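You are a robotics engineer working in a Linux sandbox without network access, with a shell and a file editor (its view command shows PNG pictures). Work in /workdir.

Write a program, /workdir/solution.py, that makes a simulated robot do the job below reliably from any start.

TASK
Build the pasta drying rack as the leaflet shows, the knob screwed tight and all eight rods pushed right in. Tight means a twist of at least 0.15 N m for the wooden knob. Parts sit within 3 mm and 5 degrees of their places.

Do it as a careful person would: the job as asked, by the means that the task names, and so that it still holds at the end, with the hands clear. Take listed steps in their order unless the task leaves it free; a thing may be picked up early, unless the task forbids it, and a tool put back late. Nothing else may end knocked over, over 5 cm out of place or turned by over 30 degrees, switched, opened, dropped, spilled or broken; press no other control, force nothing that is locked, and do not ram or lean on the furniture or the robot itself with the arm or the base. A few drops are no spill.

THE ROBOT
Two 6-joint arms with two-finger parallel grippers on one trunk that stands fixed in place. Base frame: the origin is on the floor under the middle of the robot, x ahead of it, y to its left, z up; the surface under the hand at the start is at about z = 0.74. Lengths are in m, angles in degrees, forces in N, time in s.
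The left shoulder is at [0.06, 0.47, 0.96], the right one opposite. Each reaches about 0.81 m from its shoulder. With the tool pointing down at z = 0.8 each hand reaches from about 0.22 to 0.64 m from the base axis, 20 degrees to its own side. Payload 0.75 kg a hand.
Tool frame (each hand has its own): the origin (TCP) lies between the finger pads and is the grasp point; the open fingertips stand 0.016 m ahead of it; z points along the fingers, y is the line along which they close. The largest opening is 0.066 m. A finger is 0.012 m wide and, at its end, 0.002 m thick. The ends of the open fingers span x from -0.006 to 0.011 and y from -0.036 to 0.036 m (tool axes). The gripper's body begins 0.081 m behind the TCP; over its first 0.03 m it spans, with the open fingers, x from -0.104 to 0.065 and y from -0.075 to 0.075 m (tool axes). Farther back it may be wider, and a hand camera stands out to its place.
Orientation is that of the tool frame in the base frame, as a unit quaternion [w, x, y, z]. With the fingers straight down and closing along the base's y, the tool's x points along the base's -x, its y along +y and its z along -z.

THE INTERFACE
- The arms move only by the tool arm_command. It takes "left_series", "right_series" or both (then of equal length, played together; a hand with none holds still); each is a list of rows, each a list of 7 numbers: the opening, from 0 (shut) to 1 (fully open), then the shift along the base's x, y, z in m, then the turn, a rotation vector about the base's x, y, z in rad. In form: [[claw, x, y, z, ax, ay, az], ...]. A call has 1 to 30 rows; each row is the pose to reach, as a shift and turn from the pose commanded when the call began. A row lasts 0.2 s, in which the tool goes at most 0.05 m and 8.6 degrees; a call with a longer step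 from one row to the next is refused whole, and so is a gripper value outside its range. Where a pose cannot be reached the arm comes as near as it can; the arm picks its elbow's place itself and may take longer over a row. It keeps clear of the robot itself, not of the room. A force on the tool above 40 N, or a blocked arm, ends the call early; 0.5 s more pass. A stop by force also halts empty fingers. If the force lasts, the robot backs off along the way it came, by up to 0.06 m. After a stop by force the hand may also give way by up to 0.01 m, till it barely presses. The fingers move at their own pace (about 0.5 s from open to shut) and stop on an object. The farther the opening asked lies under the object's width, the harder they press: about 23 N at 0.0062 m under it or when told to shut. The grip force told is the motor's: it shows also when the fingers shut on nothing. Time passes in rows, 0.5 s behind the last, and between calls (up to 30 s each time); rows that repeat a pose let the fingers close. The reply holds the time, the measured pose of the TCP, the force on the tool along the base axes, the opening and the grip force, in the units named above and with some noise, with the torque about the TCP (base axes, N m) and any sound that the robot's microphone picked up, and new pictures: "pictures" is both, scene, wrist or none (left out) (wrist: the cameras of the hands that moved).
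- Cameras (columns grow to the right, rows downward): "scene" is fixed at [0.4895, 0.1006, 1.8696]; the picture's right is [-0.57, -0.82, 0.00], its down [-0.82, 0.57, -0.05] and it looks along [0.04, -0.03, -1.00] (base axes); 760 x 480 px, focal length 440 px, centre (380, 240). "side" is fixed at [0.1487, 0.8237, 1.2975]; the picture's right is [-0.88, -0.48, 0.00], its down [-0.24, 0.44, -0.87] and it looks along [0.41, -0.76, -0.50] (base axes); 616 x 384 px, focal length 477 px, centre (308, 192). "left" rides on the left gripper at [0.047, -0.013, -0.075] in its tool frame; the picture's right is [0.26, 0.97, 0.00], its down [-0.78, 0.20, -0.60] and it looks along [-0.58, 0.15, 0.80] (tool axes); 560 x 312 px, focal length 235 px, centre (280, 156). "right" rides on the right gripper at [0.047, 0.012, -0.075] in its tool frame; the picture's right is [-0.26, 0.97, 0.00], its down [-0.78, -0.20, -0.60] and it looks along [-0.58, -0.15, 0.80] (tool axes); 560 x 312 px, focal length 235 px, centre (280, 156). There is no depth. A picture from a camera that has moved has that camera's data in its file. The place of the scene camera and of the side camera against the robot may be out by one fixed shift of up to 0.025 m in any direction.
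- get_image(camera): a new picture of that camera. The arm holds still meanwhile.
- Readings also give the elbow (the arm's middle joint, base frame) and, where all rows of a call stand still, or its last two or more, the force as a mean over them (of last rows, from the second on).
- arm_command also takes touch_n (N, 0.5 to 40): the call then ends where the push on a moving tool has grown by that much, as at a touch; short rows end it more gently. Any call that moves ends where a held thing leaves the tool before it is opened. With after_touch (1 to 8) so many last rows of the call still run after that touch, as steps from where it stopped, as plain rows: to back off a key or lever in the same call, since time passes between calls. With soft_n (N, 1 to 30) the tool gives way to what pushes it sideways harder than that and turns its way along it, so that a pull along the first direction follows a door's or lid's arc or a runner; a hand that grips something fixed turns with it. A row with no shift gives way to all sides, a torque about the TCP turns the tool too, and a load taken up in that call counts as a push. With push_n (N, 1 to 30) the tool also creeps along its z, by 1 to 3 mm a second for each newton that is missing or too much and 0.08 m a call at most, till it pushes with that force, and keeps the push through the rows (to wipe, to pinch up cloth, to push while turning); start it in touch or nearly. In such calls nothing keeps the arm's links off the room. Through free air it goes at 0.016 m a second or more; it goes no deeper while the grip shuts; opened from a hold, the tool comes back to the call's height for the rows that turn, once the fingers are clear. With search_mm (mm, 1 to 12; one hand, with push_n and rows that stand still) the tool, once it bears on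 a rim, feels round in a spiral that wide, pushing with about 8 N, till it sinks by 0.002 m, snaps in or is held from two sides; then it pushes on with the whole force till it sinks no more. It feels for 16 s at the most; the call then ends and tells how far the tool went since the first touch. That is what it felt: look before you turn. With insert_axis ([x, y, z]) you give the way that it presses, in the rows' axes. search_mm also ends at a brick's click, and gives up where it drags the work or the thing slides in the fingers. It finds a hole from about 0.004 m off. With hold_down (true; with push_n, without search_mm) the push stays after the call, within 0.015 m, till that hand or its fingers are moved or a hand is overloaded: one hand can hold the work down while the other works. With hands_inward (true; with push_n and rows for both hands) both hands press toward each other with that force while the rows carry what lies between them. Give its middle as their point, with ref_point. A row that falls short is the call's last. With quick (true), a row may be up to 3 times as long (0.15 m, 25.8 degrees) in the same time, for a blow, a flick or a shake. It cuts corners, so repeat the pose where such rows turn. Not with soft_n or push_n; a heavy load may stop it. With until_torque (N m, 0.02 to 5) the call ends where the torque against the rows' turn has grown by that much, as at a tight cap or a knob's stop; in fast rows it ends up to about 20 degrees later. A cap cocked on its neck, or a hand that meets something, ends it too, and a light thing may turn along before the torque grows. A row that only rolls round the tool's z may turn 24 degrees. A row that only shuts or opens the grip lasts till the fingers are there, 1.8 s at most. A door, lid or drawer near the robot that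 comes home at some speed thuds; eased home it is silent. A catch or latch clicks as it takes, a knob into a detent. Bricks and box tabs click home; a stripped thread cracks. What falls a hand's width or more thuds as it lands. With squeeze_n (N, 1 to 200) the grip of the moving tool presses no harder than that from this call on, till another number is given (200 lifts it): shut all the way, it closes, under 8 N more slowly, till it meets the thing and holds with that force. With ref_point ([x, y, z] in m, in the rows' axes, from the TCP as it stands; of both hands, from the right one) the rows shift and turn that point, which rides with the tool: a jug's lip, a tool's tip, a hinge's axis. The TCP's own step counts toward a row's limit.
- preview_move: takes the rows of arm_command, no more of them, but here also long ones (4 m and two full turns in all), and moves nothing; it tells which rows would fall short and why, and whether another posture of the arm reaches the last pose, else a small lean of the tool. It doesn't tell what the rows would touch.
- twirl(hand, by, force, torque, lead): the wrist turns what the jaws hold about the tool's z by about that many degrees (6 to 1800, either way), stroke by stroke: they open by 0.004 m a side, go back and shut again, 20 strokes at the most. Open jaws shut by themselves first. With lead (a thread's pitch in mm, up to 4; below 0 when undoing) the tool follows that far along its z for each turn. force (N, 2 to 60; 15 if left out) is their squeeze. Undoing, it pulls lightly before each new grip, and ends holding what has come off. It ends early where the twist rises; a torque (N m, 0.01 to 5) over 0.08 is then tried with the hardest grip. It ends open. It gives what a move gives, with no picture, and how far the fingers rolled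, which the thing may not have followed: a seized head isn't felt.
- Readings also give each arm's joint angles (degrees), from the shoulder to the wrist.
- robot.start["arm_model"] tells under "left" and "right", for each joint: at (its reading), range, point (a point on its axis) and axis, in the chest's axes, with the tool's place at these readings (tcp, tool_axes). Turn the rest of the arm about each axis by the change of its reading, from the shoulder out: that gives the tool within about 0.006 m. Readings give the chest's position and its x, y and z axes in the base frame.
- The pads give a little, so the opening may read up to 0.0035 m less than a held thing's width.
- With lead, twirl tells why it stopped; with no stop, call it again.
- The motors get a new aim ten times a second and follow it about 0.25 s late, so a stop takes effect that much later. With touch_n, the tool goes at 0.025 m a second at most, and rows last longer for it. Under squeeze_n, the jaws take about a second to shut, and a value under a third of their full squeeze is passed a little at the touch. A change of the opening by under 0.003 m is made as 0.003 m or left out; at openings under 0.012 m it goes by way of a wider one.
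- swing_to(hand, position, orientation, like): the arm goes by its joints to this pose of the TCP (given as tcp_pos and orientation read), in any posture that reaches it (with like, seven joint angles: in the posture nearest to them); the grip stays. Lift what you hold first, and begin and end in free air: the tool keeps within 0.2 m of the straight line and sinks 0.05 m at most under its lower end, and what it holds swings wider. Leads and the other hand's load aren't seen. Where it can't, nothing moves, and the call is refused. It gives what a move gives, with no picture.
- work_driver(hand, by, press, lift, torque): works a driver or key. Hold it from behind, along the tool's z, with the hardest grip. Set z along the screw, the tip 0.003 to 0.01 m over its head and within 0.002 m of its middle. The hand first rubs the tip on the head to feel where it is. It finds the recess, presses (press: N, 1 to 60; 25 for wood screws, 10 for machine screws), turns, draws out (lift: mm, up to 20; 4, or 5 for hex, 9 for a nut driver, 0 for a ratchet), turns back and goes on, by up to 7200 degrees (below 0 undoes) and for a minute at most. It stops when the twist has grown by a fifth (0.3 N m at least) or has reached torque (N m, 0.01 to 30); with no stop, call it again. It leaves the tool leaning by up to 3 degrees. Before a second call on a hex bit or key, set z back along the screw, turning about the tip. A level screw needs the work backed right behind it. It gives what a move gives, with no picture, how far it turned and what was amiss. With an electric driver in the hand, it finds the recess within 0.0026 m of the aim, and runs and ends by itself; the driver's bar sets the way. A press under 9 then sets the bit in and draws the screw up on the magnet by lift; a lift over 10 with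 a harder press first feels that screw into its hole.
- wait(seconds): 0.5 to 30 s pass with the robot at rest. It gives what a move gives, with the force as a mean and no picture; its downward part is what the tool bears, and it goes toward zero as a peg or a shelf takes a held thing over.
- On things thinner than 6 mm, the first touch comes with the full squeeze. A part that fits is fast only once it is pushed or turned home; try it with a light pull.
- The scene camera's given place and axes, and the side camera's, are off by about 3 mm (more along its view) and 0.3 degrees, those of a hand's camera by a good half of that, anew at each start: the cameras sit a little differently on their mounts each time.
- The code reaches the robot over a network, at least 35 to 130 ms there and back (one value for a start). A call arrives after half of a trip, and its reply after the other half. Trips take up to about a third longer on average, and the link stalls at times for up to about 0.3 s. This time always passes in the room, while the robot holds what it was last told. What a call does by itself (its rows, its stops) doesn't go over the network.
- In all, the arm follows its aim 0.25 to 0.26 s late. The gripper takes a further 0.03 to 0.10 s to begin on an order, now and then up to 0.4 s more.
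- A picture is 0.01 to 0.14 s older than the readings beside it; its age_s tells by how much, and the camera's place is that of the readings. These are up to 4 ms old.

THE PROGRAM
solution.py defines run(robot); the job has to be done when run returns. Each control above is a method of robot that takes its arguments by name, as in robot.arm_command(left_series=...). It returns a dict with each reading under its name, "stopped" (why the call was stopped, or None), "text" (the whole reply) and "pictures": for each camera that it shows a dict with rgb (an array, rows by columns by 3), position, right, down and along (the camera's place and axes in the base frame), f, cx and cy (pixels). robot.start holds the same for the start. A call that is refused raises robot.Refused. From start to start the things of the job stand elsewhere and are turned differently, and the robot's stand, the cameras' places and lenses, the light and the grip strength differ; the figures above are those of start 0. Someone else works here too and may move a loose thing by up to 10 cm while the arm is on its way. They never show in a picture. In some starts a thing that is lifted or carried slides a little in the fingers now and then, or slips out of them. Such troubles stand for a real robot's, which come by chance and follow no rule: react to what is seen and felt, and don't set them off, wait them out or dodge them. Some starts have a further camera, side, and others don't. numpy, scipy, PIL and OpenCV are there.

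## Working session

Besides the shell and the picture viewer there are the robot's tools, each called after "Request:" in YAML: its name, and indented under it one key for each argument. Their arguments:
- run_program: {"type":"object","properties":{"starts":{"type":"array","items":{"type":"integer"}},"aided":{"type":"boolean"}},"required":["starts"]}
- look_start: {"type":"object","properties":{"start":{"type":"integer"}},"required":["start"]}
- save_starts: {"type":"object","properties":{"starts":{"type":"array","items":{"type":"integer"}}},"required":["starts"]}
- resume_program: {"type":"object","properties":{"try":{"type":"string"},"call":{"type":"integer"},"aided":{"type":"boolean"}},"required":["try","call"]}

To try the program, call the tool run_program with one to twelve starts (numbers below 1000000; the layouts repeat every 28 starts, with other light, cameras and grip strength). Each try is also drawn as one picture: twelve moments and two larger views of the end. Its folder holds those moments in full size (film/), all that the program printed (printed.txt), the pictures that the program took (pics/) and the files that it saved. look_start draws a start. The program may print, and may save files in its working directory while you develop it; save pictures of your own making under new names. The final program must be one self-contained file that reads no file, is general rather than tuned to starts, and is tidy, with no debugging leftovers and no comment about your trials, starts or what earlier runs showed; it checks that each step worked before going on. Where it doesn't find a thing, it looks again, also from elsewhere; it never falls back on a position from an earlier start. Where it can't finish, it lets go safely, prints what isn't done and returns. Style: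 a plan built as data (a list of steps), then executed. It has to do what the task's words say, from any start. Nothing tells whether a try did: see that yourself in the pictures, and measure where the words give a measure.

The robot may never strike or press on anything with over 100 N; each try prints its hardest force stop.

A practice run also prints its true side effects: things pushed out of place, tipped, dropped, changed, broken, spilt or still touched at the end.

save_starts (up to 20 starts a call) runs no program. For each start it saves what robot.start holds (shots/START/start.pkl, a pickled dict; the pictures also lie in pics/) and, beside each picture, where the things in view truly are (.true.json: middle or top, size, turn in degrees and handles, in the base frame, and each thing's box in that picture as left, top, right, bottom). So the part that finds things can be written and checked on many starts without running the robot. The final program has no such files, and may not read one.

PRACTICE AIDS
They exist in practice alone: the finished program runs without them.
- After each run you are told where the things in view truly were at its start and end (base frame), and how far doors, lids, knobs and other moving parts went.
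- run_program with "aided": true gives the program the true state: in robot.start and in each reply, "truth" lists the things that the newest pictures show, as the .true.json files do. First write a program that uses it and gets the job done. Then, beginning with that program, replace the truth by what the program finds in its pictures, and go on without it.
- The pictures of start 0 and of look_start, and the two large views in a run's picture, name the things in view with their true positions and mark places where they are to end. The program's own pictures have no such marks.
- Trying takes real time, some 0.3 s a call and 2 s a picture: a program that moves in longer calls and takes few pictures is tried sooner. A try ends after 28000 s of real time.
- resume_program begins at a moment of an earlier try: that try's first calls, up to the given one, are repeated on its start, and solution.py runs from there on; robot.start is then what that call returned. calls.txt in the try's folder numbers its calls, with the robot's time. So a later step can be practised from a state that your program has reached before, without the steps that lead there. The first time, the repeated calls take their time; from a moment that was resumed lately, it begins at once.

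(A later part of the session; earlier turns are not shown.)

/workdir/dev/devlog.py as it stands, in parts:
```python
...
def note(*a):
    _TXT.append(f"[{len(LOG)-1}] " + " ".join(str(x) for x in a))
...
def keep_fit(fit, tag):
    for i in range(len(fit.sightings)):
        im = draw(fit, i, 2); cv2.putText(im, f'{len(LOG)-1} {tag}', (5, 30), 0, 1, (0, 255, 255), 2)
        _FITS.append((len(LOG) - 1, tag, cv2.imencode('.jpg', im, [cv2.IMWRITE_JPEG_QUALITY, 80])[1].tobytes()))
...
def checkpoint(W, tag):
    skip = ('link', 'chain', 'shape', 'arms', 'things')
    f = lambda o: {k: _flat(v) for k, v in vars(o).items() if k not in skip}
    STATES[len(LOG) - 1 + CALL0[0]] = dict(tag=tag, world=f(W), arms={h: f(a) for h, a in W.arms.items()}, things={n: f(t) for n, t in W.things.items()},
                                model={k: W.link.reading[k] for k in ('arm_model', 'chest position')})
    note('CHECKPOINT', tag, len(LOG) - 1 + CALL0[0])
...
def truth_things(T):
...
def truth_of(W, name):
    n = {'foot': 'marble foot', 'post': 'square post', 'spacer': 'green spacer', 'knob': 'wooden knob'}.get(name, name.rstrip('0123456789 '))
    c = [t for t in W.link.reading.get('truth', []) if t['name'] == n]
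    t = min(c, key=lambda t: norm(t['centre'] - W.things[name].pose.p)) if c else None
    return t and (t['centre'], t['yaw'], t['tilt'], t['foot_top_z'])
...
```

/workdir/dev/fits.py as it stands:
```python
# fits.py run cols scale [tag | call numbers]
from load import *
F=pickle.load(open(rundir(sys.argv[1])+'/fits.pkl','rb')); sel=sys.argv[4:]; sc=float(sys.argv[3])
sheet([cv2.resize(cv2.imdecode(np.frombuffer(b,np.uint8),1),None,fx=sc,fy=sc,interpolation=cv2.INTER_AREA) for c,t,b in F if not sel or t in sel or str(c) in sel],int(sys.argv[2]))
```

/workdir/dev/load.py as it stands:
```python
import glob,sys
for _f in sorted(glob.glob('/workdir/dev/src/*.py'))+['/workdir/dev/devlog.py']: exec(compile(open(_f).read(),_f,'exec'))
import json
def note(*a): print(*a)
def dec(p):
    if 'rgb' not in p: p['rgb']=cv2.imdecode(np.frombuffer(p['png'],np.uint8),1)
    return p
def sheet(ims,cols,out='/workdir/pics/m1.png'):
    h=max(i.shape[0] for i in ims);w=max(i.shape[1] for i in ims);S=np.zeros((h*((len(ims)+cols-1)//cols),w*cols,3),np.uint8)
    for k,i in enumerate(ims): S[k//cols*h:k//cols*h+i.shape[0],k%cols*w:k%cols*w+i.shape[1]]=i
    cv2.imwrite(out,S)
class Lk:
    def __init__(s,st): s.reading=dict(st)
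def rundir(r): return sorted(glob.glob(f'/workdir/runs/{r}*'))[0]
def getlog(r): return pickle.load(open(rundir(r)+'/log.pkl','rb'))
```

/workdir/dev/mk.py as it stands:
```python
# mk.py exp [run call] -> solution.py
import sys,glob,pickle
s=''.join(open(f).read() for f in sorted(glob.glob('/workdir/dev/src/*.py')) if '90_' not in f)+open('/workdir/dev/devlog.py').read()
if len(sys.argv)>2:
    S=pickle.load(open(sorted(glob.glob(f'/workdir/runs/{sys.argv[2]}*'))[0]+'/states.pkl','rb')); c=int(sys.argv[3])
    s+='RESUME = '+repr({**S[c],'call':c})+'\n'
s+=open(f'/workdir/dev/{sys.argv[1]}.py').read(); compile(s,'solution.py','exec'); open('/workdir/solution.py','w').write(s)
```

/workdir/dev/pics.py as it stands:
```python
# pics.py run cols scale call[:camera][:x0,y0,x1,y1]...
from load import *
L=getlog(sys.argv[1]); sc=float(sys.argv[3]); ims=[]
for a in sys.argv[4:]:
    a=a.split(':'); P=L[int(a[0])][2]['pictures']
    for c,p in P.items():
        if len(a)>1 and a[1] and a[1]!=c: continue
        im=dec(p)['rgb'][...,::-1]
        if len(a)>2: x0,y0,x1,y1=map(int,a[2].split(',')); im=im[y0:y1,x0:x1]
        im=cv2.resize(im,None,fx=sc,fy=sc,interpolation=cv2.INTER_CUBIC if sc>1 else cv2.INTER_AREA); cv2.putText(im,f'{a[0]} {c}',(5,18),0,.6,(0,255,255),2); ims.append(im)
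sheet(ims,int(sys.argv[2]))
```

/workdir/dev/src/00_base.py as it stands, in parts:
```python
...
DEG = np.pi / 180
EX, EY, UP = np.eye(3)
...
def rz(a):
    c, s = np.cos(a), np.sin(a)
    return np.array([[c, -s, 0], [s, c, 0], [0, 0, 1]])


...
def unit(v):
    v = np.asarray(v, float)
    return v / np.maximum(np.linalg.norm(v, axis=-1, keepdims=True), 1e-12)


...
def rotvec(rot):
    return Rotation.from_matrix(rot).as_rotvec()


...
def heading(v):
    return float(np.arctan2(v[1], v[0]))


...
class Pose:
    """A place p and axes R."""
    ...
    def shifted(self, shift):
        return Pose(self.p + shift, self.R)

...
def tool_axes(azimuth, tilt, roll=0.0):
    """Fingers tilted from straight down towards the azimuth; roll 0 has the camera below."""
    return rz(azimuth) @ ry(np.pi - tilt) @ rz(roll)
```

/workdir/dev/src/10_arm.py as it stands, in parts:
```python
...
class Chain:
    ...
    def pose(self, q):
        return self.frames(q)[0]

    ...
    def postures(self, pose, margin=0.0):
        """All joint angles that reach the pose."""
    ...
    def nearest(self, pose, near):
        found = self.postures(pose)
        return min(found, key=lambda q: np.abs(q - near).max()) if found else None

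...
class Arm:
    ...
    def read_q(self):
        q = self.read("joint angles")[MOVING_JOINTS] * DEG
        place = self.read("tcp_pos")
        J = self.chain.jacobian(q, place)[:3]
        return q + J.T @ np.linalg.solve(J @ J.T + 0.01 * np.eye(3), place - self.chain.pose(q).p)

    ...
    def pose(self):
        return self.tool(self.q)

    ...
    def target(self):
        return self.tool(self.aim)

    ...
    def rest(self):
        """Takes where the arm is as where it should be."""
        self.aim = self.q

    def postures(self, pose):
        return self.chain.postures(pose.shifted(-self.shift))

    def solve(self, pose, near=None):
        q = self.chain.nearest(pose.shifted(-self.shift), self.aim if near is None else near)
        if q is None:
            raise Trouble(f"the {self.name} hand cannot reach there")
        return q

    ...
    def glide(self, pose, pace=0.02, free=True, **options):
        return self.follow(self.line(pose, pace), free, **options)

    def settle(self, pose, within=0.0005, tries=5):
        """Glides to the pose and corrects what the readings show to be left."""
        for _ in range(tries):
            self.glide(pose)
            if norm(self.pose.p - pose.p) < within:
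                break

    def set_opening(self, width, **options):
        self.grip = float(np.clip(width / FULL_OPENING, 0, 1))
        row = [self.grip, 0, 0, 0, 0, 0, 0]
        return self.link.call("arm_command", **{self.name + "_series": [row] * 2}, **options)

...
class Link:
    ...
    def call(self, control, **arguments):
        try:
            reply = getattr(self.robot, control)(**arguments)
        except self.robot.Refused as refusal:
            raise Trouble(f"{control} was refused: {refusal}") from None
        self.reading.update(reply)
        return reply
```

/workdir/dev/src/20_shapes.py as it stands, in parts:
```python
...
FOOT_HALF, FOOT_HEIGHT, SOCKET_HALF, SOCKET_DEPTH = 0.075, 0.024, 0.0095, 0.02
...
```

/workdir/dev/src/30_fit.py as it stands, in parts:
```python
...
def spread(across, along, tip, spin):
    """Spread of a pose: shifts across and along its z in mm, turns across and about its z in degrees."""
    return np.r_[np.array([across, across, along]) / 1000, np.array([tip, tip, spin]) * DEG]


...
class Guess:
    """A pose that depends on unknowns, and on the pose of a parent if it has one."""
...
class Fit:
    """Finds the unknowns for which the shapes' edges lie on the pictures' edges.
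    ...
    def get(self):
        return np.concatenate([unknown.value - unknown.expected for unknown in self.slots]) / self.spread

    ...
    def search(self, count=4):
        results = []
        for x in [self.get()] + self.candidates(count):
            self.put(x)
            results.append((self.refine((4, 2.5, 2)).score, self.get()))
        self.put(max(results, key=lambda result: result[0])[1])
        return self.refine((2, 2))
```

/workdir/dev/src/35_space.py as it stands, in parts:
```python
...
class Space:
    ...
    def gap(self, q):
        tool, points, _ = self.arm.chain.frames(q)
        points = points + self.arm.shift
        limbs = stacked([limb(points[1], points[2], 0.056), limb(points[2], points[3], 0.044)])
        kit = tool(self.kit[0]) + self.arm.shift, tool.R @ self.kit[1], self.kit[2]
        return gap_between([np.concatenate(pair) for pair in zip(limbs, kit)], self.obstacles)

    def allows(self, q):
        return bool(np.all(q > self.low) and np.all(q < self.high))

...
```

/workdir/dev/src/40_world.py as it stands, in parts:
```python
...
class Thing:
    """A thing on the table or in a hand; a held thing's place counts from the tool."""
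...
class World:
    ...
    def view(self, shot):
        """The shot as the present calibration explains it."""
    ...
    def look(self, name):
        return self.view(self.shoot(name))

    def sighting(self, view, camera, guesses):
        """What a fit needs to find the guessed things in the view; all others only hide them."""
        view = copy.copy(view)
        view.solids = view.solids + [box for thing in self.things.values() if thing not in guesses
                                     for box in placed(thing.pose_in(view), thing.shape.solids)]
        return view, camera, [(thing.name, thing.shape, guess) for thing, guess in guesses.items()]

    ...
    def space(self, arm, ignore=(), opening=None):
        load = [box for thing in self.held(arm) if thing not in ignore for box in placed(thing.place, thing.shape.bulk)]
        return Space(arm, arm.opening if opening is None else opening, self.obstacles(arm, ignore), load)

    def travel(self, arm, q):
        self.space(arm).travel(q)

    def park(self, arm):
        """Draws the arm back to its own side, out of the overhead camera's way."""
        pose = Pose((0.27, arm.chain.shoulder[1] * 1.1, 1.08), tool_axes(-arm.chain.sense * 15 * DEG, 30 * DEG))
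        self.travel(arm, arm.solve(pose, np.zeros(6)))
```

```bash
cd /workdir; for d in runs/009*; do echo $d; cut -c1-420 $d/notes.txt | sed 's/{.*rod.*0\.[0-9]*}$//' ; done
```

```text
runs/009_start10
[8] cal view left 229 [-0.26 -0.1  -0.21 -0.57 -0.32 -0.87] {'holder': 0.52, 'post': 0.92, 'pale hub': 0.73, 'knob': 0.94, 'foot': 0.79, 'dark hub': 0.69, 'spacer': 0.73}
[10] cal view left 308 [ 0.14  0.48 -0.52  0.04  0.09 -0.43] 
[12] cal view left 254 [ 0.7  -0.47 -1.09  0.22  0.95  0.75] 
[15] cal view left 281 [ 0.25 -0.33  0.27 -0.17  0.52  0.75] 
[18] cal view left 182 [ 0.1  -0.17  0.21 -0.42 -0.33 -0.03] 
[20] cal view left 398 [ 0.08  0.22 -0.26  0.04  0.51 -0.02] 
[25] cal view right 264 [-0.91  0.37 -0.07  1.28  1.1   1.36] 
[27] cal view right 202 [-0.01  0.52  0.94 -0.22  0.21  0.23] 
[29] cal view right 291 [-0.49  0.13  0.15 -0.56  0.37  0.68] 
[32] cal view right 292 [-0.35  0.16 -0.01  0.13 -0.27 -0.29] 
[35] cal view right 183 [-0.12  0.16  0.11  0.48 -0.08  0.04] 
[37] cal view right 402 [-0.91  0.69  0.03  0.06  0.33  0.45] 
[38] adjust 
[38] adjust 
[38] left [-0.78  0.35 -0.37  2.64 -1.67 -0.11] [-3.97  5.08  2.33] [-0.27 -0.76 -1.34]
[38] right [-1.58  0.51 -0.82  4.42  0.95 -0.56] [ 1.96 -3.38  0.68] [-1.14  0.19  0.41]
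[38] jitter [0.57 0.27 0.3  0.08 0.07 0.06]
[38] {'foot': [2.7, 1.2, 0.1], 'post': [3.7, 0.3, 0.0], 'pale hub': [2.7, 0.1, -0.0], 'spacer': [3.2, -0.0, -0.0], 'dark hub': [3.7, 1.7, -0.0], 'knob': [2.4, -0.6, -0.0], 'holder': [3.9, 0.5, 0.0], 'rod 1': [3.1, 2.4, -0.0], 'rod 2': [3.0, 2.2, -0.1], 'rod 3': [3.0, 1.9, -0.1], 'rod 4': [3.0, 1.7, 0.0], 'rod 5': [1.2, -1.0, 0.0], 'rod 6': [1.0, -0.9, 0.1], 'rod 7': [0.7, -0.8, 0.1], 'rod 8': [0.7, -0.8, 0.0], 'rest 
[38] CHECKPOINT calibrated 38
[38] real 191 cpu 21 sim 125.0
runs/009_start24
[8] cal view left 196 [-0.19 -0.09  0.12 -0.28  0.45  0.75] 
[10] cal view left 342 [ 0.49  1.16 -0.3   0.57  0.02  0.31] 
[12] cal view left 283 [ 0.07 -0.36 -0.11  0.05  0.04  0.51] 
[15] cal view left 239 [ 0.31 -0.26 -0.19  0.05  0.01 -0.17] 
[18] cal view left 250 [-0.04  0.05  0.04 -0.11  0.37 -0.08] 
[20] cal view left 434 [-0.34  0.72 -0.66  0.6   0.52  0.1 ] 
[25] cal view right 241 [ 0.22  0.21  0.13 -0.35 -0.66  0.59] 
[27] cal view right 308 [-0.52 -0.25 -0.45 -0.05  0.32  0.04] 
[29] cal view right 343 [ 0.57 -0.52 -0.63  0.16 -0.45  0.16] 
[32] cal view right 225 [ 0.02 -0.71 -0.58 -0.13 -0.16 -0.01] 
[35] cal view right 205 [-0.45  0.29 -0.14 -0.32 -0.22 -0.3 ] 
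[37] cal view right 509 [ 0.02  0.26 -0.31  0.18  0.02  0.18] 
[38] adjust 
[38] adjust 
[38] left [ 0.57  0.43 -0.33 -2.56 -0.04  0.9 ] [-0.35  0.25  2.29] [-2.26 -0.37  2.01]
[38] right [-0.06  0.27  0.11  0.06 -1.3   2.68] [-0.9  -0.86  3.17] [ 0.22  2.13 -1.29]
[38] jitter [0.39 0.43 0.45 0.08 0.08 0.06]
[38] {'foot': [2.9, 1.3, 0.1], 'post': [2.8, 2.4, 0.0], 'pale hub': [3.4, 0.4, -0.0], 'spacer': [4.1, -0.3, 0.0], 'dark hub': [2.1, 1.8, -0.0], 'knob': [3.8, 0.8, -0.0], 'holder': [2.8, 2.5, -0.0], 'rod 1': [1.4, 2.7, -0.0], 'rod 2': [1.6, 3.0, -0.1], 'rod 3': [1.9, 2.3, -0.1], 'rod 4': [1.9, 2.7, 0.0], 'rod 5': [2.9, 1.0, -0.0], 'rod 6': [2.2, 0.1, 0.0], 'rod 7': [2.6, 0.2, 0.0], 'rod 8': [2.7, 0.2, 0.0], 'rest 1': 
[38] CHECKPOINT calibrated 38
[38] real 192 cpu 20 sim 121.0
runs/009_start3
[8] cal view left 265 [-0.    0.06 -0.15  0.11  0.39 -0.57] 
[10] cal view left 340 [ 0.19  0.23 -0.09  0.26 -0.05 -0.13] 
[12] cal view left 208 [ 0.17  0.34 -0.59  0.16 -0.34 -0.61] 
[15] cal view left 193 [ 0.01 -0.16 -0.05 -0.14 -0.14 -0.06] {'post': 0.93, 'foot': 0.84, 'holder': 0.65, 'dark hub': 0.84}
[18] cal view left 259 [ 0.11 -0.4  -0.12 -0.31 -0.03 -0.19] 
[20] cal view left 440 [-0.14  0.27 -0.2   0.2  -0.23 -0.14] 
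[25] cal view right 270 [-0.41 -0.24 -0.75 -0.3   0.85  0.38] 
[27] cal view right 285 [ 0.13 -0.09 -0.27 -0.47 -0.1  -0.39] 
[29] cal view right 314 [ 0.38  0.04 -0.34 -0.31 -0.04  0.5 ] 
[32] cal view right 233 [-0.01 -0.58  0.22 -0.29 -0.21 -0.26] 
[35] cal view right 231 [-0.13 -0.38 -0.05 -0.38  0.2   0.58] 
[38] cal view right 395 [-0.81  0.17 -0.3  -0.17  0.46  0.14] 
[39] adjust 
[39] adjust 
[39] left [-0.25  0.02 -0.05  1.15  0.17  1.73] [1.03 2.07 2.12] [ 3.49 -1.35 -0.41]
[39] right [-0.28  0.47 -0.82  0.81  0.47 -2.73] [-1.91 -3.28  1.23] [ 0.87 -1.    1.68]
[39] jitter [0.4  0.3  0.31 0.05 0.07 0.1 ]
[39] {'foot': [1.2, -0.8, 0.0], 'post': [0.7, 0.1, 0.0], 'pale hub': [1.0, -1.1, -0.0], 'spacer': [0.4, -1.2, -0.0], 'dark hub': [0.3, 2.0, 0.0], 'knob': [1.8, -2.0, 0.0], 'holder': [0.4, 0.5, 0.0], 'rod 1': [-0.2, -0.1, -0.1], 'rod 2': [-0.2, -0.4, -0.1], 'rod 3': [-0.0, -0.8, -0.0], 'rod 4': [-0.3, -0.9, 0.1], 'rod 5': [0.3, -2.0, 0.0], 'rod 6': [1.0, -2.4, 0.1], 'rod 7': [0.5, -2.0, -0.1], 'rod 8': [0.9, -2.6, -0.
[39] CHECKPOINT calibrated 39
[39] real 184 cpu 21 sim 122.6
```

```bash
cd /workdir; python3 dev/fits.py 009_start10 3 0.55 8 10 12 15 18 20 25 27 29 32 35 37
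```

```text
(no output)
```

View /workdir/pics/m1.png

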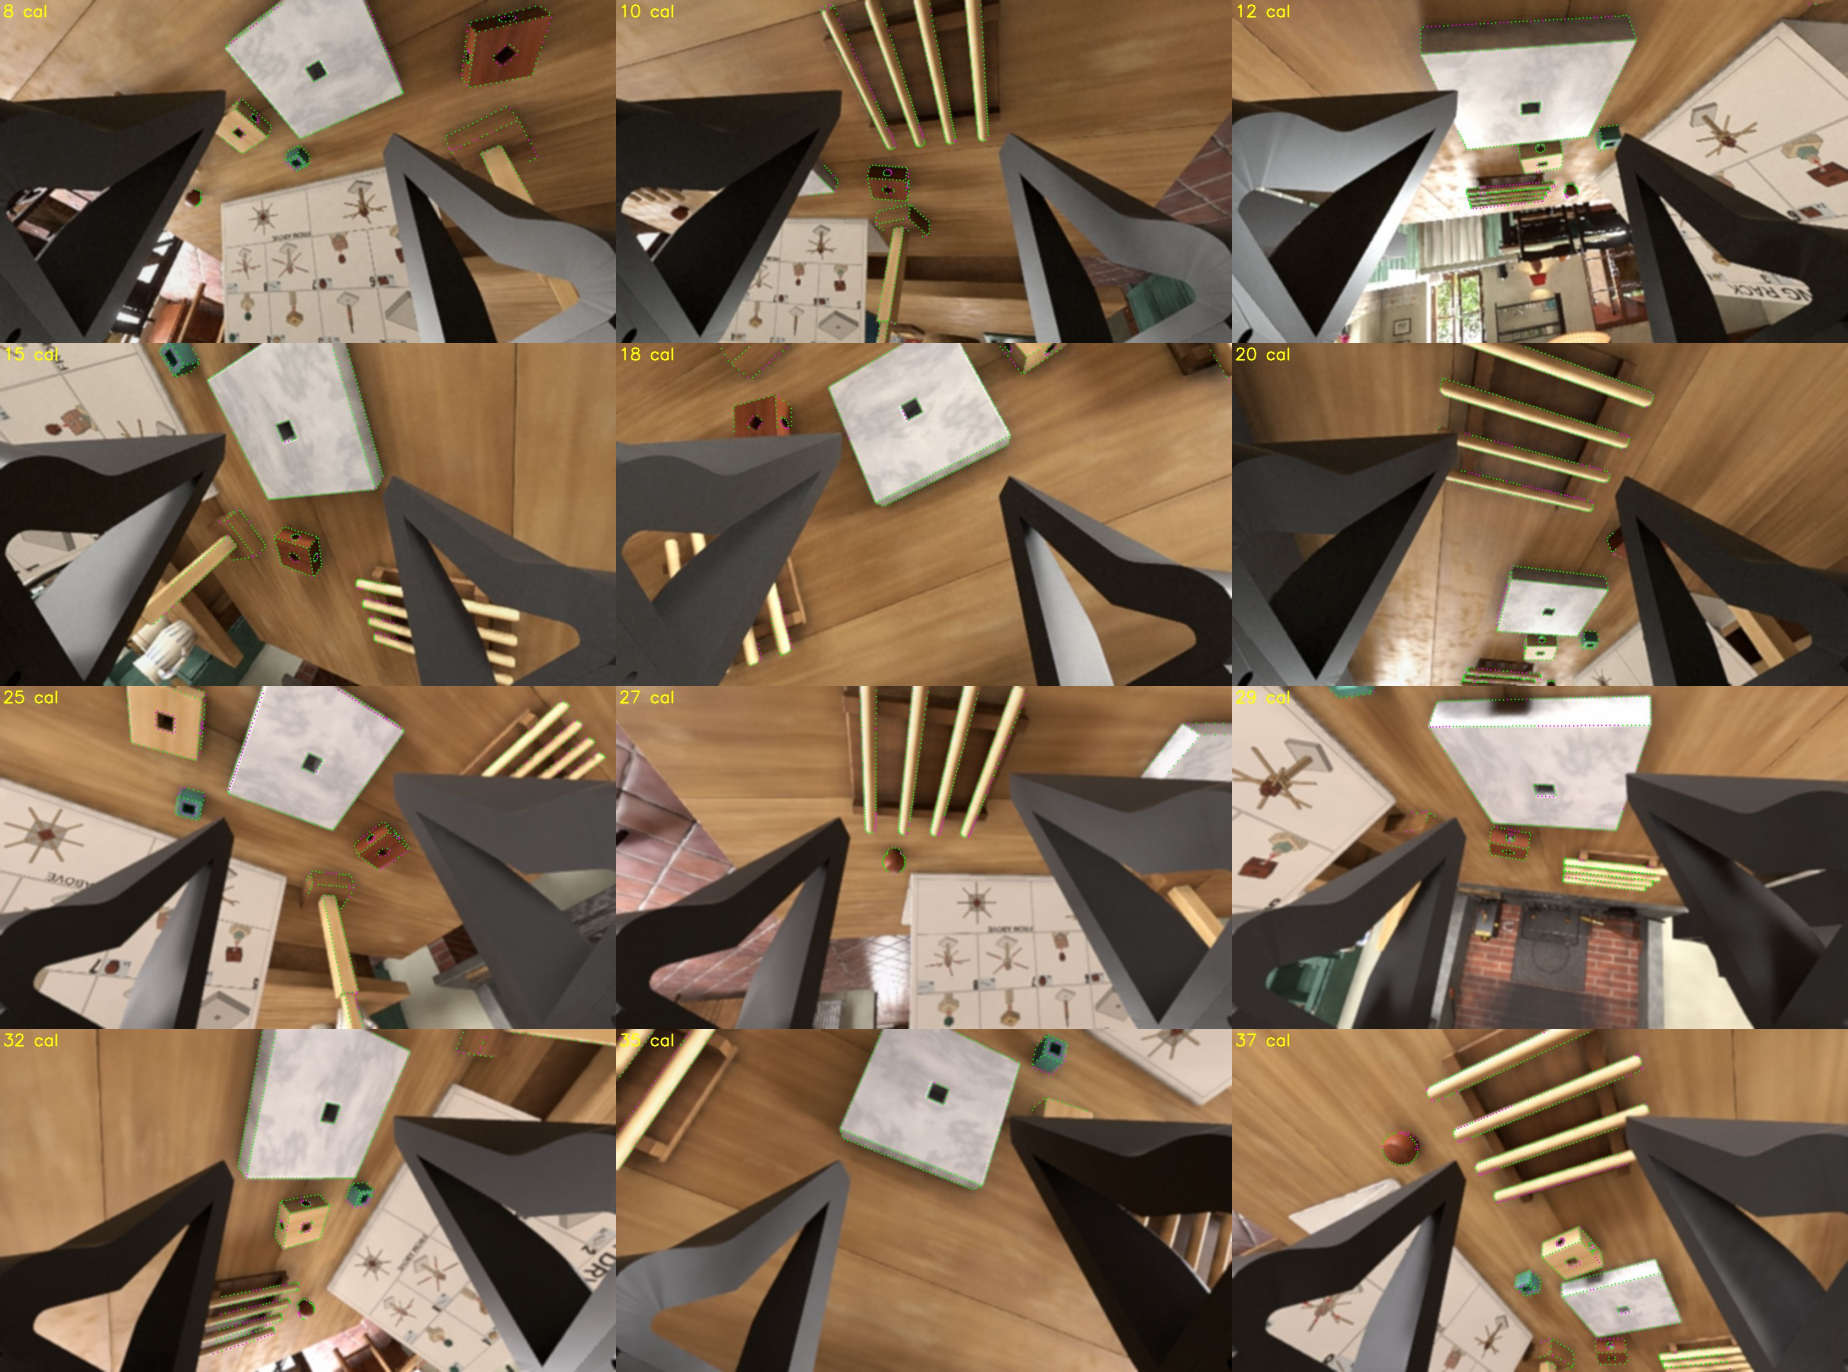

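```bash
cd /workdir; cat > dev/common.py <<'E'
def from_truth(W):
    T = truth_things(W.link.reading['truth']); T['leaflet'] = Pose((.72, -.05, .74))
    W.things = {n: Thing(n, P) for n, P in T.items()}
def closeup(W, arm, point, az, tilt, roll, dist, x=0.0, gap=.02):
    sp = W.space(arm)
    for far in (0, .02, .04):
        R = tool_axes(heading(point - arm.chain.shoulder) + az * DEG, tilt * DEG, roll * DEG)
        for q in arm.postures(Pose(point - R @ (x, 0, dist + far), R)):
            if sp.allows(q) and sp.gap(q) > gap:
                W.travel(arm, q); W.link.call('wait', seconds=.5); v = W.look(arm.name); note('closeup', point, az, tilt, roll, dist + far); return v
    note('no closeup', point, az, tilt, roll, dist)
def state(arm, tag=''):
    r = arm.link.reading; qc = arm.chain.nearest(arm.command, arm.read_q())
    note(tag, arm.name, 'miss', (arm.pose.p - arm.target.p) * 1e3, 'rot', rotvec(arm.pose.R @ arm.target.R.T) / DEG, 'F', r.get(arm.name + '_mean force', r[arm.name + '_ft_force']), 'M', r[arm.name + '_moment'],
         'dq', None if qc is None else (qc - arm.read_q()) / DEG, 'open', round(arm.opening * 1e3, 1), r[arm.name + '_gripper_force'])
def find(W, view, thing, across=3, spin=3, tag='find'):
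    g = Guess(thing.pose, spread(across, 1.0, .3, spin) if thing.kind != 'rod' else np.r_[np.array([across, 1, across]) / 1e3, .3 * DEG, spin * DEG, 0])
    f = Fit([W.sighting(view, Guess(view.camera), {thing: g})]).search(); keep_fit(f, tag)
    note(tag, thing.name, round(f.match.get(thing.name, 0), 2), round(f.score), g.own.value / spread(1, 1, 1, 1)); thing.place = g.pose(); return f
E
sed -i "s|s+=open(f'/workdir/dev/{sys.argv\[1\]}.py').read()|s+=open('/workdir/dev/common.py').read()+open(f'/workdir/dev/{sys.argv[1]}.py').read()|" dev/mk.py
cat > dev/e6.py <<'E'
def experiment(W):
    L, R = W.arms['left'], W.arms['right']; T = W.things; foot = T['foot']
    p = T['post'].pose.p
    for h, az, tilt, roll, d, x in ((.2, 0, 50, 0, .06, 0), (.235, -20, 50, 0, .05, .01), (.165, 20, 55, 0, .05, 0), (.1, 0, 45, 0, .12, 0)):
        closeup(W, L, p + h * UP, az, tilt, roll, d, x)
    for az, tilt in ((0, 10), (20, 45)): closeup(W, L, T['dark hub'].pose.p + .013 * UP, az, tilt, 0, .07)
    for az, tilt in ((0, 10), (60, 45)): closeup(W, L, T['rest 1'].pose.p + .013 * UP, az, tilt, 0, .08)
    W.park(L)
    for n in ('pale hub', 'spacer', 'knob'):
        for az, tilt in ((0, 15), (20, 45)): closeup(W, R, T[n].pose.p + .013 * UP, az, tilt, 0, .06)
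    W.park(R); checkpoint(W, 'closeups')
    a = L; az = heading(foot.pose.p - a.chain.shoulder); top = foot.pose.p + FOOT_HEIGHT * UP
    Rt = tool_axes(az, 34 * DEG); at = lambda h: Pose(foot.pose.p + (FOOT_HEIGHT + h) * UP - Rt[:, 2] * .016, Rt)
    for h in (.07, .04):
        W.travel(a, a.solve(at(h).shifted(-.02 * Rt[:, 2]), np.zeros(6))); a.settle(a.target, .001); find(W, W.look('left'), foot, 20 if h > .05 else 30, 3)
    note(truth_of(W, 'foot'), foot.pose.p * 1e3, foot.pose.yaw / DEG)
    a.set_opening(0)
    off = rz(az)[:, 0] * -.035
    a.settle(at(.012).shifted(off)); state(a, 'above')
    for h in (.008, .004, 0, -.004, -.008, -.012):
        a.glide(at(h).shifted(off), .002, free=False); state(a, f'touch {h}')
    a.glide(at(.015).shifted(off), free=False); a.settle(at(.01)); checkpoint(W, 'over socket')
    for h in (.002, -.004, -.01, -.016):
        a.glide(at(h), .002, free=False); state(a, f'in {h}')
    W.look('left'); P = at(-.016); d = unit(np.array([.42, .06, 0]) - foot.pose.p * (1, 1, 0))
    for s in (.01, .02, .03, .045, .06, .09, .12, .15):
        a.glide(P.shifted(d * s), .004, free=False); state(a, f'drag {s}'); note(truth_of(W, 'foot'))
    a.rest(); a.glide(a.pose.shifted(.06 * UP)); a.set_opening(.066); W.look('left'); W.park(a); W.look('scene')
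E
python3 dev/mk.py e6 009_start3 39
```

```text
(no output)
```

Request:
resume_program:
  try: "009_start3"
  call: 39
  aided: true

```text
start 3: the program ran to its end; ended at 324 s after 100 calls; force stops 0; side effects: none; picture: runs/010_start3/film.png
truly, at the start (base frame, m): marble foot middle [0.565, 0.004, 0.752], turned 44.0 degrees; square post middle [0.641, 0.239, 0.886], turned -85.0 degrees; pale hub middle [0.498, -0.156, 0.753], turned -96.0 degrees; green spacer middle [0.405, -0.161, 0.751], turned -121.0 degrees; dark hub middle [0.463, 0.453, 0.753], turned -73.0 degrees; rod middle [0.392, 0.307, 0.76], turned -92.0 degrees; rod middle [0.391, 0.267, 0.76], turned -92.0 degrees; rod middle [0.39, 0.227, 0.76], turned -92.0 degrees; rod middle [0.389, 0.187, 0.76], turned -92.0 degrees; rod middle [0.526, -0.274, 0.76], turned -80.0 degrees; rod middle [0.533, -0.313, 0.76], turned -80.0 degrees; rod middle [0.541, -0.353, 0.76], turned -80.0 degrees; rod middle [0.548, -0.392, 0.76], turned -80.0 degrees; wooden knob middle [0.701, -0.498, 0.755], turned 122.0 degrees; rod rest middle [0.391, 0.247, 0.749], turned -92.0 degrees; rod rest middle [0.537, -0.333, 0.749], turned -80.0 degrees
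truly, at the end (base frame, m): marble foot middle [0.563, 0.005, 0.752], turned 44.0 degrees; square post middle [0.641, 0.239, 0.886], turned -85.0 degrees; pale hub middle [0.498, -0.156, 0.753], turned -96.0 degrees; green spacer middle [0.379, -0.229, 0.751], turned -122.0 degrees; dark hub middle [0.463, 0.453, 0.753], turned -73.0 degrees; rod middle [0.392, 0.307, 0.76], turned -92.0 degrees; rod middle [0.391, 0.267, 0.76], turned -92.0 degrees; rod middle [0.39, 0.227, 0.76], turned -92.0 degrees; rod middle [0.389, 0.187, 0.76], turned -92.0 degrees; rod middle [0.526, -0.274, 0.76], turned -80.0 degrees; rod middle [0.533, -0.313, 0.76], turned -80.0 degrees; rod middle [0.541, -0.353, 0.76], turned -80.0 degrees; rod middle [0.548, -0.392, 0.76], turned -80.0 degrees; wooden knob middle [0.701, -0.498, 0.755], turned 122.0 degrees
```

```bash
cd /workdir; for d in runs/010*; do echo $d; cut -c1-260 $d/notes.txt ; done
```

```text
runs/010_start3
[3] closeup [0.64 0.24 0.97] 0 50 0 0.06
[6] closeup [0.64 0.24 1.01] -20 50 0 0.05
[9] closeup [0.64 0.24 0.94] 20 55 0 0.05
[12] closeup [0.64 0.24 0.87] 0 45 0 0.12
[15] closeup [0.46 0.46 0.75] 0 10 0 0.07
[18] closeup [0.46 0.46 0.75] 20 45 0 0.07
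[21] closeup [0.39 0.25 0.75] 0 10 0 0.08
[24] closeup [0.39 0.25 0.75] 60 45 0 0.08
[30] closeup [ 0.5  -0.16  0.75] 0 15 0 0.06
[33] closeup [ 0.5  -0.16  0.75] 20 45 0 0.08
[36] closeup [ 0.41 -0.16  0.75] 0 15 0 0.06
[39] closeup [ 0.41 -0.16  0.75] 20 45 0 0.06
[43] closeup [ 0.7  -0.5   0.75] 0 15 0 0.06
[46] closeup [ 0.7  -0.5   0.75] 20 45 0 0.06
[48] CHECKPOINT closeups 87
[56] find foot 0.95 89 [-0.48  1.06  0.36  0.26 -0.15  0.24]
[63] find foot 0.93 104 [-0.15  0.04  0.01 -0.03 -0.03  0.02]
[63] ([0.565, 0.004, 0.752], 44.0, 0, [0.74, 0.764]) [565.     3.51 740.39] 44.74944577124847
[69] above left miss [-1.25 -2.02  3.06] rot [-0.56  0.18 -0.81] F [-3.91, 3.1, -1.84] M [-0.19, -0.17, 0.05] dq [ 0.61 -0.68 -1.05 -3.13  0.08  3.35] open 0.0 25.9
[70] touch 0.008 left miss [-1.67 -2.84  5.35] rot [-0.97  0.09 -0.57] F [-3.91, 3.1, -1.84] M [-0.06, -0.15, -0.01] dq [ 0.57 -0.36 -1.4  -3.23  0.42  3.06] open 0.0 26.2
[71] touch 0.004 left miss [-2.3  -2.5   5.17] rot [-0.56  0.05 -1.08] F [-3.91, 3.1, -1.84] M [-0.18, -0.1, 0.03] dq [ 0.55 -0.33 -1.4  -3.24  0.13  3.67] open 0.0 26.0
[72] touch 0 left miss [-1.8  -3.35  6.29] rot [-1.02  0.07 -0.86] F [-3.91, 3.1, -1.84] M [-0.08, -0.12, -0.04] dq [ 0.59 -0.28 -1.38 -3.74  0.37  3.77] open 0.0 26.3
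[73] touch -0.004 left miss [-1.78 -3.86 10.3 ] rot [-1.12  0.05 -0.8 ] F [-3.91, 3.1, -1.84] M [0.15, 0.09, -0.02] dq [ 0.55  0.14 -1.39 -3.75  0.05  3.68] open 0.0 25.7
[74] touch -0.008 left miss [-0.25 -4.99 14.07] rot [-1.3  -0.68 -0.79] F [-3.91, 3.1, -1.84] M [-0.22, -0.17, 0.02] dq [ 0.46  0.42 -1.44 -2.96  0.47  3.09] open 0.0 26.2
[75] touch -0.012 left miss [ 0.77 -6.2  18.17] rot [-1.58 -0.82 -0.88] F [-3.91, 3.1, -1.84] M [0.0, -0.03, -0.04] dq [ 0.49  0.7  -1.23 -3.36  0.28  3.49] open 0.0 25.8
[81] CHECKPOINT over socket 120
[82] in 0.002 left miss [-0.63 -3.55  5.78] rot [-0.79 -0.15 -0.64] F [-3.91, 3.1, -1.84] M [0.09, -0.03, -0.05] dq [ 0.32 -0.67 -1.23 -2.33  0.42  2.34] open 0.0 25.4
[83] in -0.004 left miss [-0.5  -3.33  7.57] rot [-0.86 -0.21 -0.51] F [-3.91, 3.1, -1.84] M [0.04, 0.03, -0.01] dq [ 0.32 -0.4  -1.46 -2.23  0.46  2.14] open 0.0 25.7
[84] in -0.01 left miss [-0.41 -4.56 10.03] rot [-1.22 -0.22 -0.51] F [-3.91, 3.1, -1.84] M [0.12, 0.03, -0.04] dq [ 0.31 -0.22 -1.42 -2.64  0.49  2.35] open 0.0 26.2
[85] in -0.016 left miss [ 1.29 -5.48 14.86] rot [-1.54 -0.57 -0.46] F [-3.91, 3.1, -1.84] M [-0.24, -0.24, -0.02] dq [ 0.35  0.11 -1.29 -2.65  0.51  2.35] open 0.0 25.9
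[87] drag 0.01 left miss [ 4.91 -4.89 19.24] rot [-1.93 -1.44 -0.41] F [-3.91, 3.1, -1.84] M [0.13, 0.21, 0.0] dq [ 0.54  0.51 -1.48 -2.4   1.24  2.47] open 0.0 25.8
[87] ([0.564, 0.005, 0.752], 44.0, 0, [0.74, 0.764])
[88] drag 0.02 left miss [ 5.5  -4.95 21.92] rot [-1.85 -1.54 -0.59] F [-3.91, 3.1, -1.84] M [0.06, 0.08, 0.01] dq [ 0.59  0.76 -1.32 -2.54  0.89  2.88] open 0.0 25.6
[88] ([0.563, 0.005, 0.752], 44.0, 0, [0.74, 0.764])
[89] drag 0.03 left miss [ 5.79 -4.75 22.22] rot [-2.04 -1.41 -0.57] F [-3.91, 3.1, -1.84] M [-0.08, -0.1, 0.01] dq [ 0.69  0.86 -1.33 -3.16  0.9   3.41] open 0.0 25.0
[89] ([0.563, 0.005, 0.752], 44.0, 0, [0.74, 0.764])
[90] drag 0.045 left miss [ 4.87 -4.61 22.19] rot [-1.89 -1.25 -0.64] F [-3.91, 3.1, -1.84] M [0.26, 0.18, -0.02] dq [ 0.66  1.02 -1.39 -3.43  0.64  3.74] open 0.0 25.8
[90] ([0.563, 0.005, 0.752], 44.0, 0, [0.74, 0.764])
[91] drag 0.06 left miss [ 5.83 -5.34 22.07] rot [-2.11 -1.39 -0.4 ] F [-3.91, 3.1, -1.84] M [-0.21, -0.18, -0.04] dq [ 0.65  0.96 -1.2  -3.32  0.84  3.46] open 0.0 25.9
[91] ([0.563, 0.005, 0.752], 44.0, 0, [0.74, 0.764])
[92] drag 0.09 left miss [ 3.88 -5.03 18.44] rot [-1.82 -0.93 -0.87] F [-3.91, 3.1, -1.84] M [0.24, 0.26, 0.08] dq [ 0.68  0.87 -1.23 -5.32  0.65  5.82] open 0.0 25.7
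[92] ([0.563, 0.005, 0.752], 44.0, 0, [0.74, 0.764])
[93] drag 0.12 left miss [ 1.01 -3.37  7.7 ] rot [-0.96 -0.02 -0.75] F [-3.91, 3.1, -1.84] M [0.25, 0.16, 0.02] dq [ 0.58 -0.07 -0.99 -6.51  0.36  6.86] open 0.0 25.7
[93] ([0.563, 0.005, 0.752], 44.0, 0, [0.74, 0.764])
[94] drag 0.15 left miss [ 0.44 -4.41  9.18] rot [-1.34 -0.18 -0.72] F [-3.91, 3.1, -1.84] M [0.1, 0.05, 0.07] dq [ 0.49  0.26 -1.21 -7.07  0.98  7.29] open 0.0 25.8
[94] ([0.563, 0.005, 0.752], 44.0, 0, [0.74, 0.764])
[100] real 286 cpu 7 sim 323.7
```

```bash
cd /workdir; cat > /tmp/a.py <<'E'
import sys; sys.path.insert(0,'dev')
from load import *
L=getlog('010'); 
for i in list(range(49,96)):
    n,k,r=L[i]
    if n!='get_image': print(i,n,len(k.get('left_series',[])),r['time_s'],r['left_joint angles'],r['left_ft_force'],[ (a,b) for a,b in r.items() if 'short' in a or 'note' in a or 'reach' in a])
S=pickle.load(open(rundir('010')+'/states.pkl','rb')); print(S[120]['arms']['left']['trim'])
print(L[70][2]['text'])
E
python3 /tmp/a.py | cut -c1-200
```

```text
49 arm_command 30 240.4 [33.8, 33.5, 0.0, 68.1, -0.6, 45.8, -1.4] [-12.5, 8.4, -0.9] []
50 arm_command 9 242.8 [43.1, 49.6, 0.0, 56.0, -0.2, 40.5, -2.5] [-2.9, 2.1, -2.0] []
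51 arm_command 4 244.2 [43.1, 49.6, 0.0, 56.0, 0.2, 40.1, -3.0] [-5.2, 3.8, -1.6] []
52 arm_command 4 245.6 [43.2, 49.8, 0.0, 55.6, 0.0, 39.8, -2.8] [-1.1, 1.5, -2.5] []
53 arm_command 4 246.9 [43.2, 49.8, 0.0, 55.6, 0.1, 40.0, -2.6] [0.4, -0.4, -2.9] []
54 arm_command 4 248.3 [43.2, 49.8, 0.0, 55.5, -0.2, 40.3, -2.6] [-6.3, 5.8, -2.8] []
55 arm_command 4 249.7 [43.2, 49.8, 0.0, 55.8, 0.1, 40.2, -2.7] [11.3, -12.4, -1.4] []
57 arm_command 5 251.7 [43.0, 51.4, 0.0, 58.1, -0.1, 36.3, -2.4] [-1.1, 1.6, -3.7] []
58 arm_command 4 253.1 [43.3, 51.4, 0.0, 58.1, -0.4, 35.7, -2.0] [3.2, -4.1, -1.9] []
59 arm_command 4 254.5 [43.5, 51.5, 0.0, 57.5, -0.4, 36.5, -2.2] [-7.5, 5.4, -2.1] []
60 arm_command 4 255.9 [43.3, 51.7, 0.0, 56.7, -0.1, 36.8, -2.4] [5.9, -6.4, -1.6] []
61 arm_command 4 257.2 [43.2, 51.7, 0.0, 57.8, -0.1, 36.0, -2.5] [-6.0, 4.7, -3.7] []
62 arm_command 4 258.6 [43.2, 51.7, 0.0, 57.0, 0.0, 36.8, -2.5] [2.1, -1.8, -2.1] []
64 arm_command 2 260.4 [43.2, 51.7, 0.0, 56.6, 0.2, 37.3, -2.7] [-6.7, 6.8, -1.3] []
65 arm_command 6 262.2 [43.2, 50.4, 0.0, 68.2, 0.2, 26.2, -2.8] [7.8, -5.2, -1.5] []
66 arm_command 4 263.6 [43.0, 50.9, 0.0, 68.3, 0.3, 26.3, -3.1] [-1.3, 2.1, -1.7] []
67 arm_command 4 265.0 [43.0, 51.0, 0.0, 68.3, 0.5, 26.3, -3.3] [-0.5, 0.8, -1.6] []
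68 arm_command 4 266.4 [43.0, 51.0, 0.0, 68.4, 0.7, 26.2, -3.5] [4.2, -3.7, -2.2] []
69 arm_command 4 267.8 [43.1, 51.0, 0.0, 68.4, 0.6, 26.3, -3.5] [-4.3, 5.5, -1.2] []
70 arm_command 5 269.3 [43.2, 51.1, 0.0, 68.6, 0.7, 25.5, -3.2] [1.4, -1.9, -1.0] []
71 arm_command 6 271.1 [43.2, 51.5, 0.0, 68.6, 0.7, 25.4, -3.8] [-4.0, 4.2, -2.0] []
72 arm_command 5 272.7 [43.2, 51.9, 0.0, 68.6, 1.2, 24.8, -3.9] [0.0, -0.9, -0.9] []
73 arm_command 6 274.5 [43.2, 51.9, 0.0, 68.5, 1.2, 24.7, -3.8] [-5.5, 5.6, 0.3] []
74 arm_command 6 276.2 [43.3, 52.1, 0.0, 68.5, 0.4, 23.9, -3.2] [-7.2, 6.3, 2.6] []
75 arm_command 6 278.0 [43.3, 52.3, 0.0, 68.2, 0.8, 23.7, -3.6] [0.8, 0.9, 3.1] []
76 arm_command 5 279.8 [43.4, 50.2, 0.0, 68.4, 0.6, 26.4, -3.4] [-2.4, 3.2, -0.7] []
77 arm_command 5 281.4 [43.4, 58.3, 0.0, 52.9, 0.2, 34.0, -3.1] [-8.6, 7.4, -0.8] []
78 arm_command 4 282.8 [43.4, 58.8, 0.0, 52.4, -0.6, 34.1, -2.0] [8.3, -6.1, -1.3] []
79 arm_command 4 284.1 [43.4, 58.8, 0.0, 52.4, -0.3, 34.2, -2.0] [-5.1, 3.7, -2.8] []
80 arm_command 4 285.5 [43.3, 58.8, 0.0, 52.4, -0.4, 34.0, -2.2] [10.8, -9.7, -1.2] []
81 arm_command 4 286.9 [43.3, 58.8, 0.0, 52.3, 0.0, 34.1, -2.5] [2.0, -2.1, -2.0] []
82 arm_command 7 288.9 [43.3, 59.7, 0.0, 52.2, -0.1, 33.3, -2.6] [11.1, -10.0, -2.6] []
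83 arm_command 6 290.6 [43.3, 60.1, 0.0, 52.3, -0.2, 32.7, -2.4] [6.6, -5.3, -2.1] []
84 arm_command 7 292.6 [43.3, 60.7, 0.0, 52.1, 0.2, 32.1, -2.6] [6.7, -7.2, -0.5] []
85 arm_command 7 294.6 [43.2, 61.0, 0.0, 51.8, 0.2, 31.6, -2.6] [-6.7, 3.8, 0.4] []
87 arm_command 6 296.5 [43.4, 58.3, 0.0, 56.8, -0.5, 28.4, -2.0] [11.4, -11.2, 1.2] []
88 arm_command 6 298.4 [43.7, 56.0, 0.0, 61.0, -0.9, 26.5, -1.6] [4.2, -2.9, 6.8] []
89 arm_command 6 300.2 [44.1, 54.0, 0.0, 65.0, -0.9, 24.4, -1.2] [0.4, 1.0, 5.0] []
90 arm_command 7 302.2 [44.7, 51.3, 0.0, 70.6, -1.8, 21.8, 0.1] [1.7, -0.2, 3.7] []
91 arm_command 7 304.2 [45.4, 49.0, 0.0, 75.5, -3.4, 19.0, 2.4] [-1.4, 2.7, 5.2] []
92 arm_command 11 306.9 [46.8, 44.9, 0.0, 84.6, -5.9, 14.5, 5.7] [3.2, -2.1, 3.4] []
93 arm_command 11 309.7 [48.5, 42.2, 0.0, 92.5, -12.8, 10.8, 14.1] [4.1, -2.6, -1.2] []
94 arm_command 11 312.6 [50.5, 38.6, 0.0, 100.1, -27.7, 7.0, 30.7] [2.5, -2.9, -0.3] []
95 arm_command 6 314.4 [50.4, 30.1, 0.0, 98.9, -9.8, 15.0, 12.5] [4.2, -4.6, 0.8] []
('D', [(('V', 1), ('A', [0.006505209001130301, 0.017453292519943295, -0.013103576063237726, -0.017453292519943295, 0.003931819685953627, 0.017453292519943295])), (('V', -1), ('A', [0.00603972098127320
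time_s: 269.3
left_tcp_pos: [0.5294, 0.0275, 0.7891]
left_orientation: [0.279, 0.372, 0.879, -0.107]
left_ft_force: [1.4, -1.9, -1.0]
left_moment: [-0.06, -0.15, -0.01]
left_opening: 0.0
left_gripper_force: 26.2
left_joint angles: [43.2, 51.1, 0.0, 68.6, 0.7, 25.5, -3.2]
left_elbow: [0.2571, 0.284, 1.1021]
right_tcp_pos: [0.274, -0.5166, 1.0836]
right_orientation: [0.266, 0.147, 0.952, -0.034]
right_ft_force: [0.0, 0.2, -0.5]
right_moment: [-0.02, 0.05, -0.01]
right_opening: 0.0659
right_gripper_force: 0.0
right_joint angles: [-9.0, -47.3, 0.0, 128.2, -3.9, 68.3, 9.0]
right_elbow: [-0.118, -0.4419, 1.207]
left joints allow a turn about the tool's z of: [170.0, -180.0]
chest position: [-0.0, -0.0001, 0.9601]
chest axes: [[1.0, 0.0, 0.0], [0.0, 1.0, 0.0], [0.0, 0.0, 1.0]]
```

```bash
cd /workdir; python3 dev/pics.py 010 4 0.85 3 6 9 12 15 18 21 24 30 33 36 39 43 46 63 86
```

```text
(no output)
```

View /workdir/pics/m1.png

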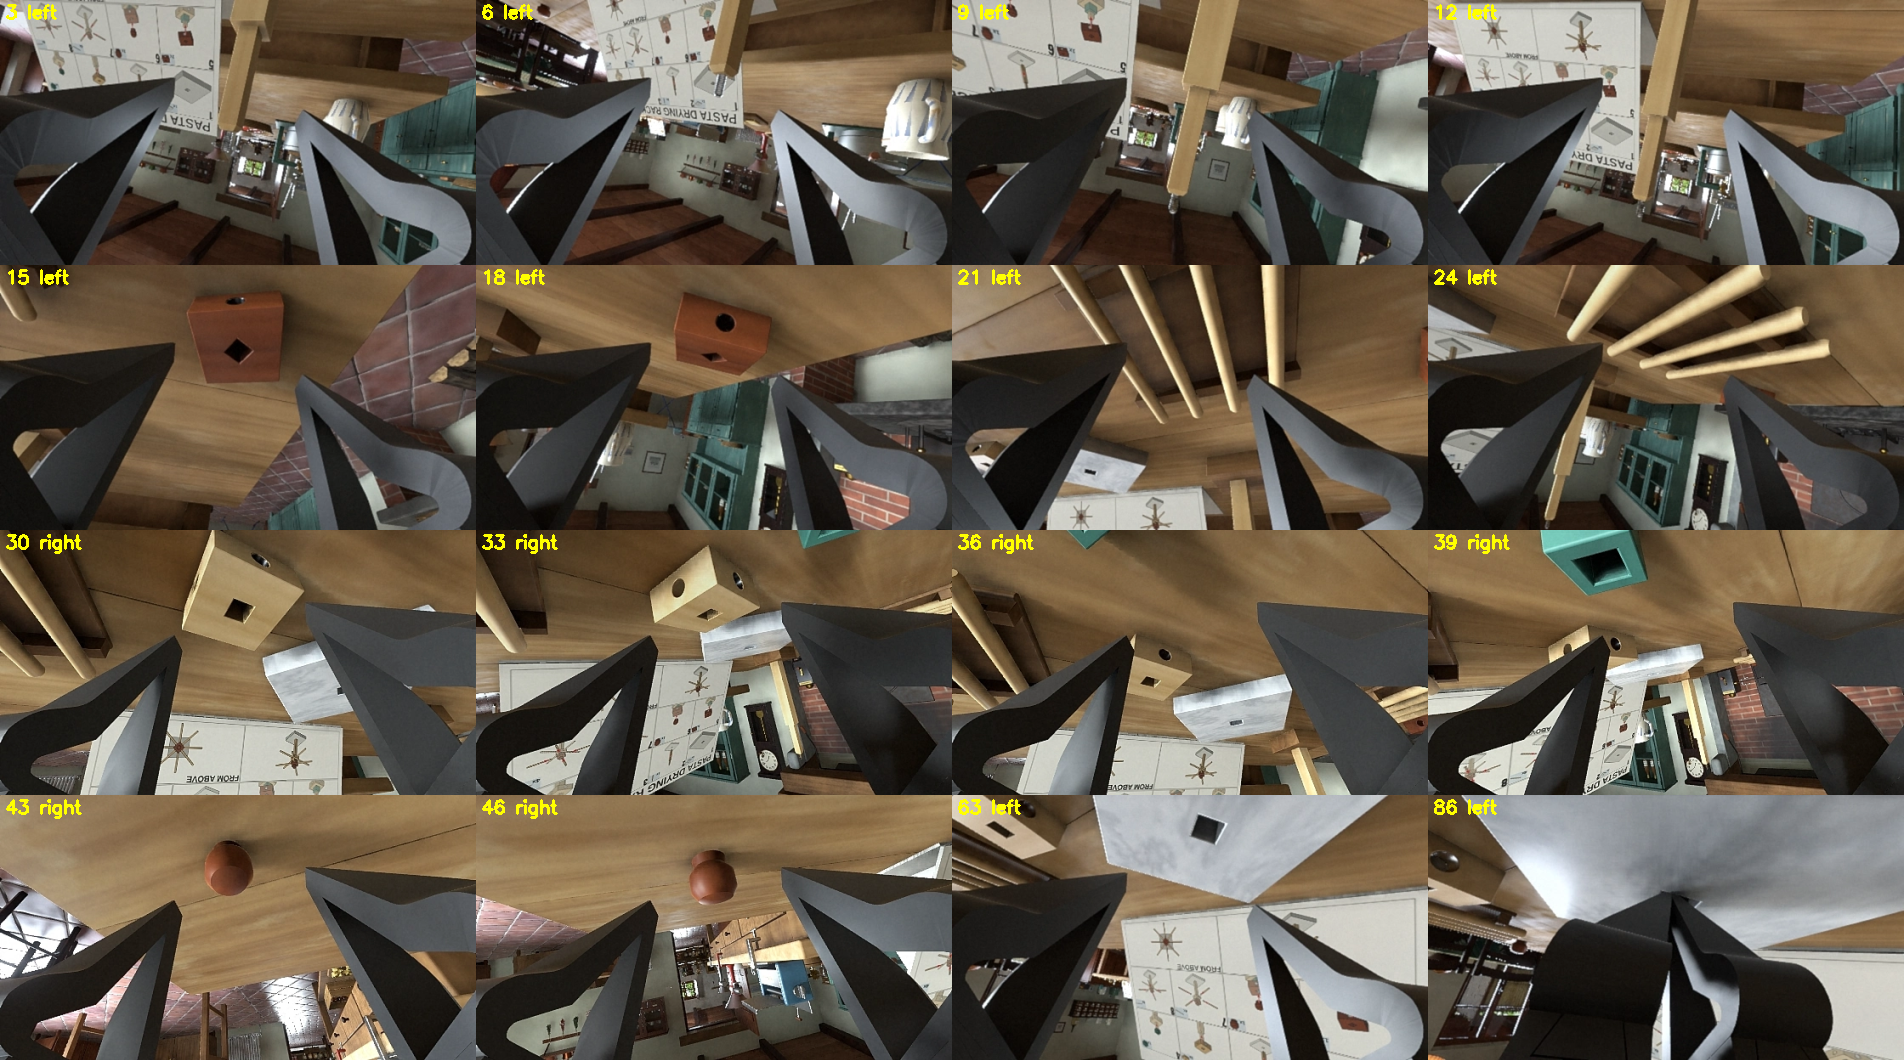

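```bash
cd /workdir; cat > /tmp/a.py <<'E'
import sys; sys.path.insert(0,'dev')
from load import *
L=getlog('010'); ims=[]
for i,(x,y) in ((6,(290,85)),(9,(290,95)),(9,(275,225)),(18,(292,75)),(15,(280,85)),(30,(285,65)),(33,(280,65)),(39,(195,45)),(43,(270,85)),(46,(280,95)),(63,(300,45)),(24,(290,85))):
    im=dec(list(L[i][2]['pictures'].values())[0])['rgb'][...,::-1]; x0=max(0,x-55); y0=max(0,y-50)
    ims.append(cv2.resize((255*(im[y0:y0+100,x0:x0+110]/255)**.7).astype(np.uint8)[::-1,::-1],None,fx=4,fy=4,interpolation=cv2.INTER_CUBIC))
sheet(ims,4)
E
python3 /tmp/a.py
```

```text
(no output)
```

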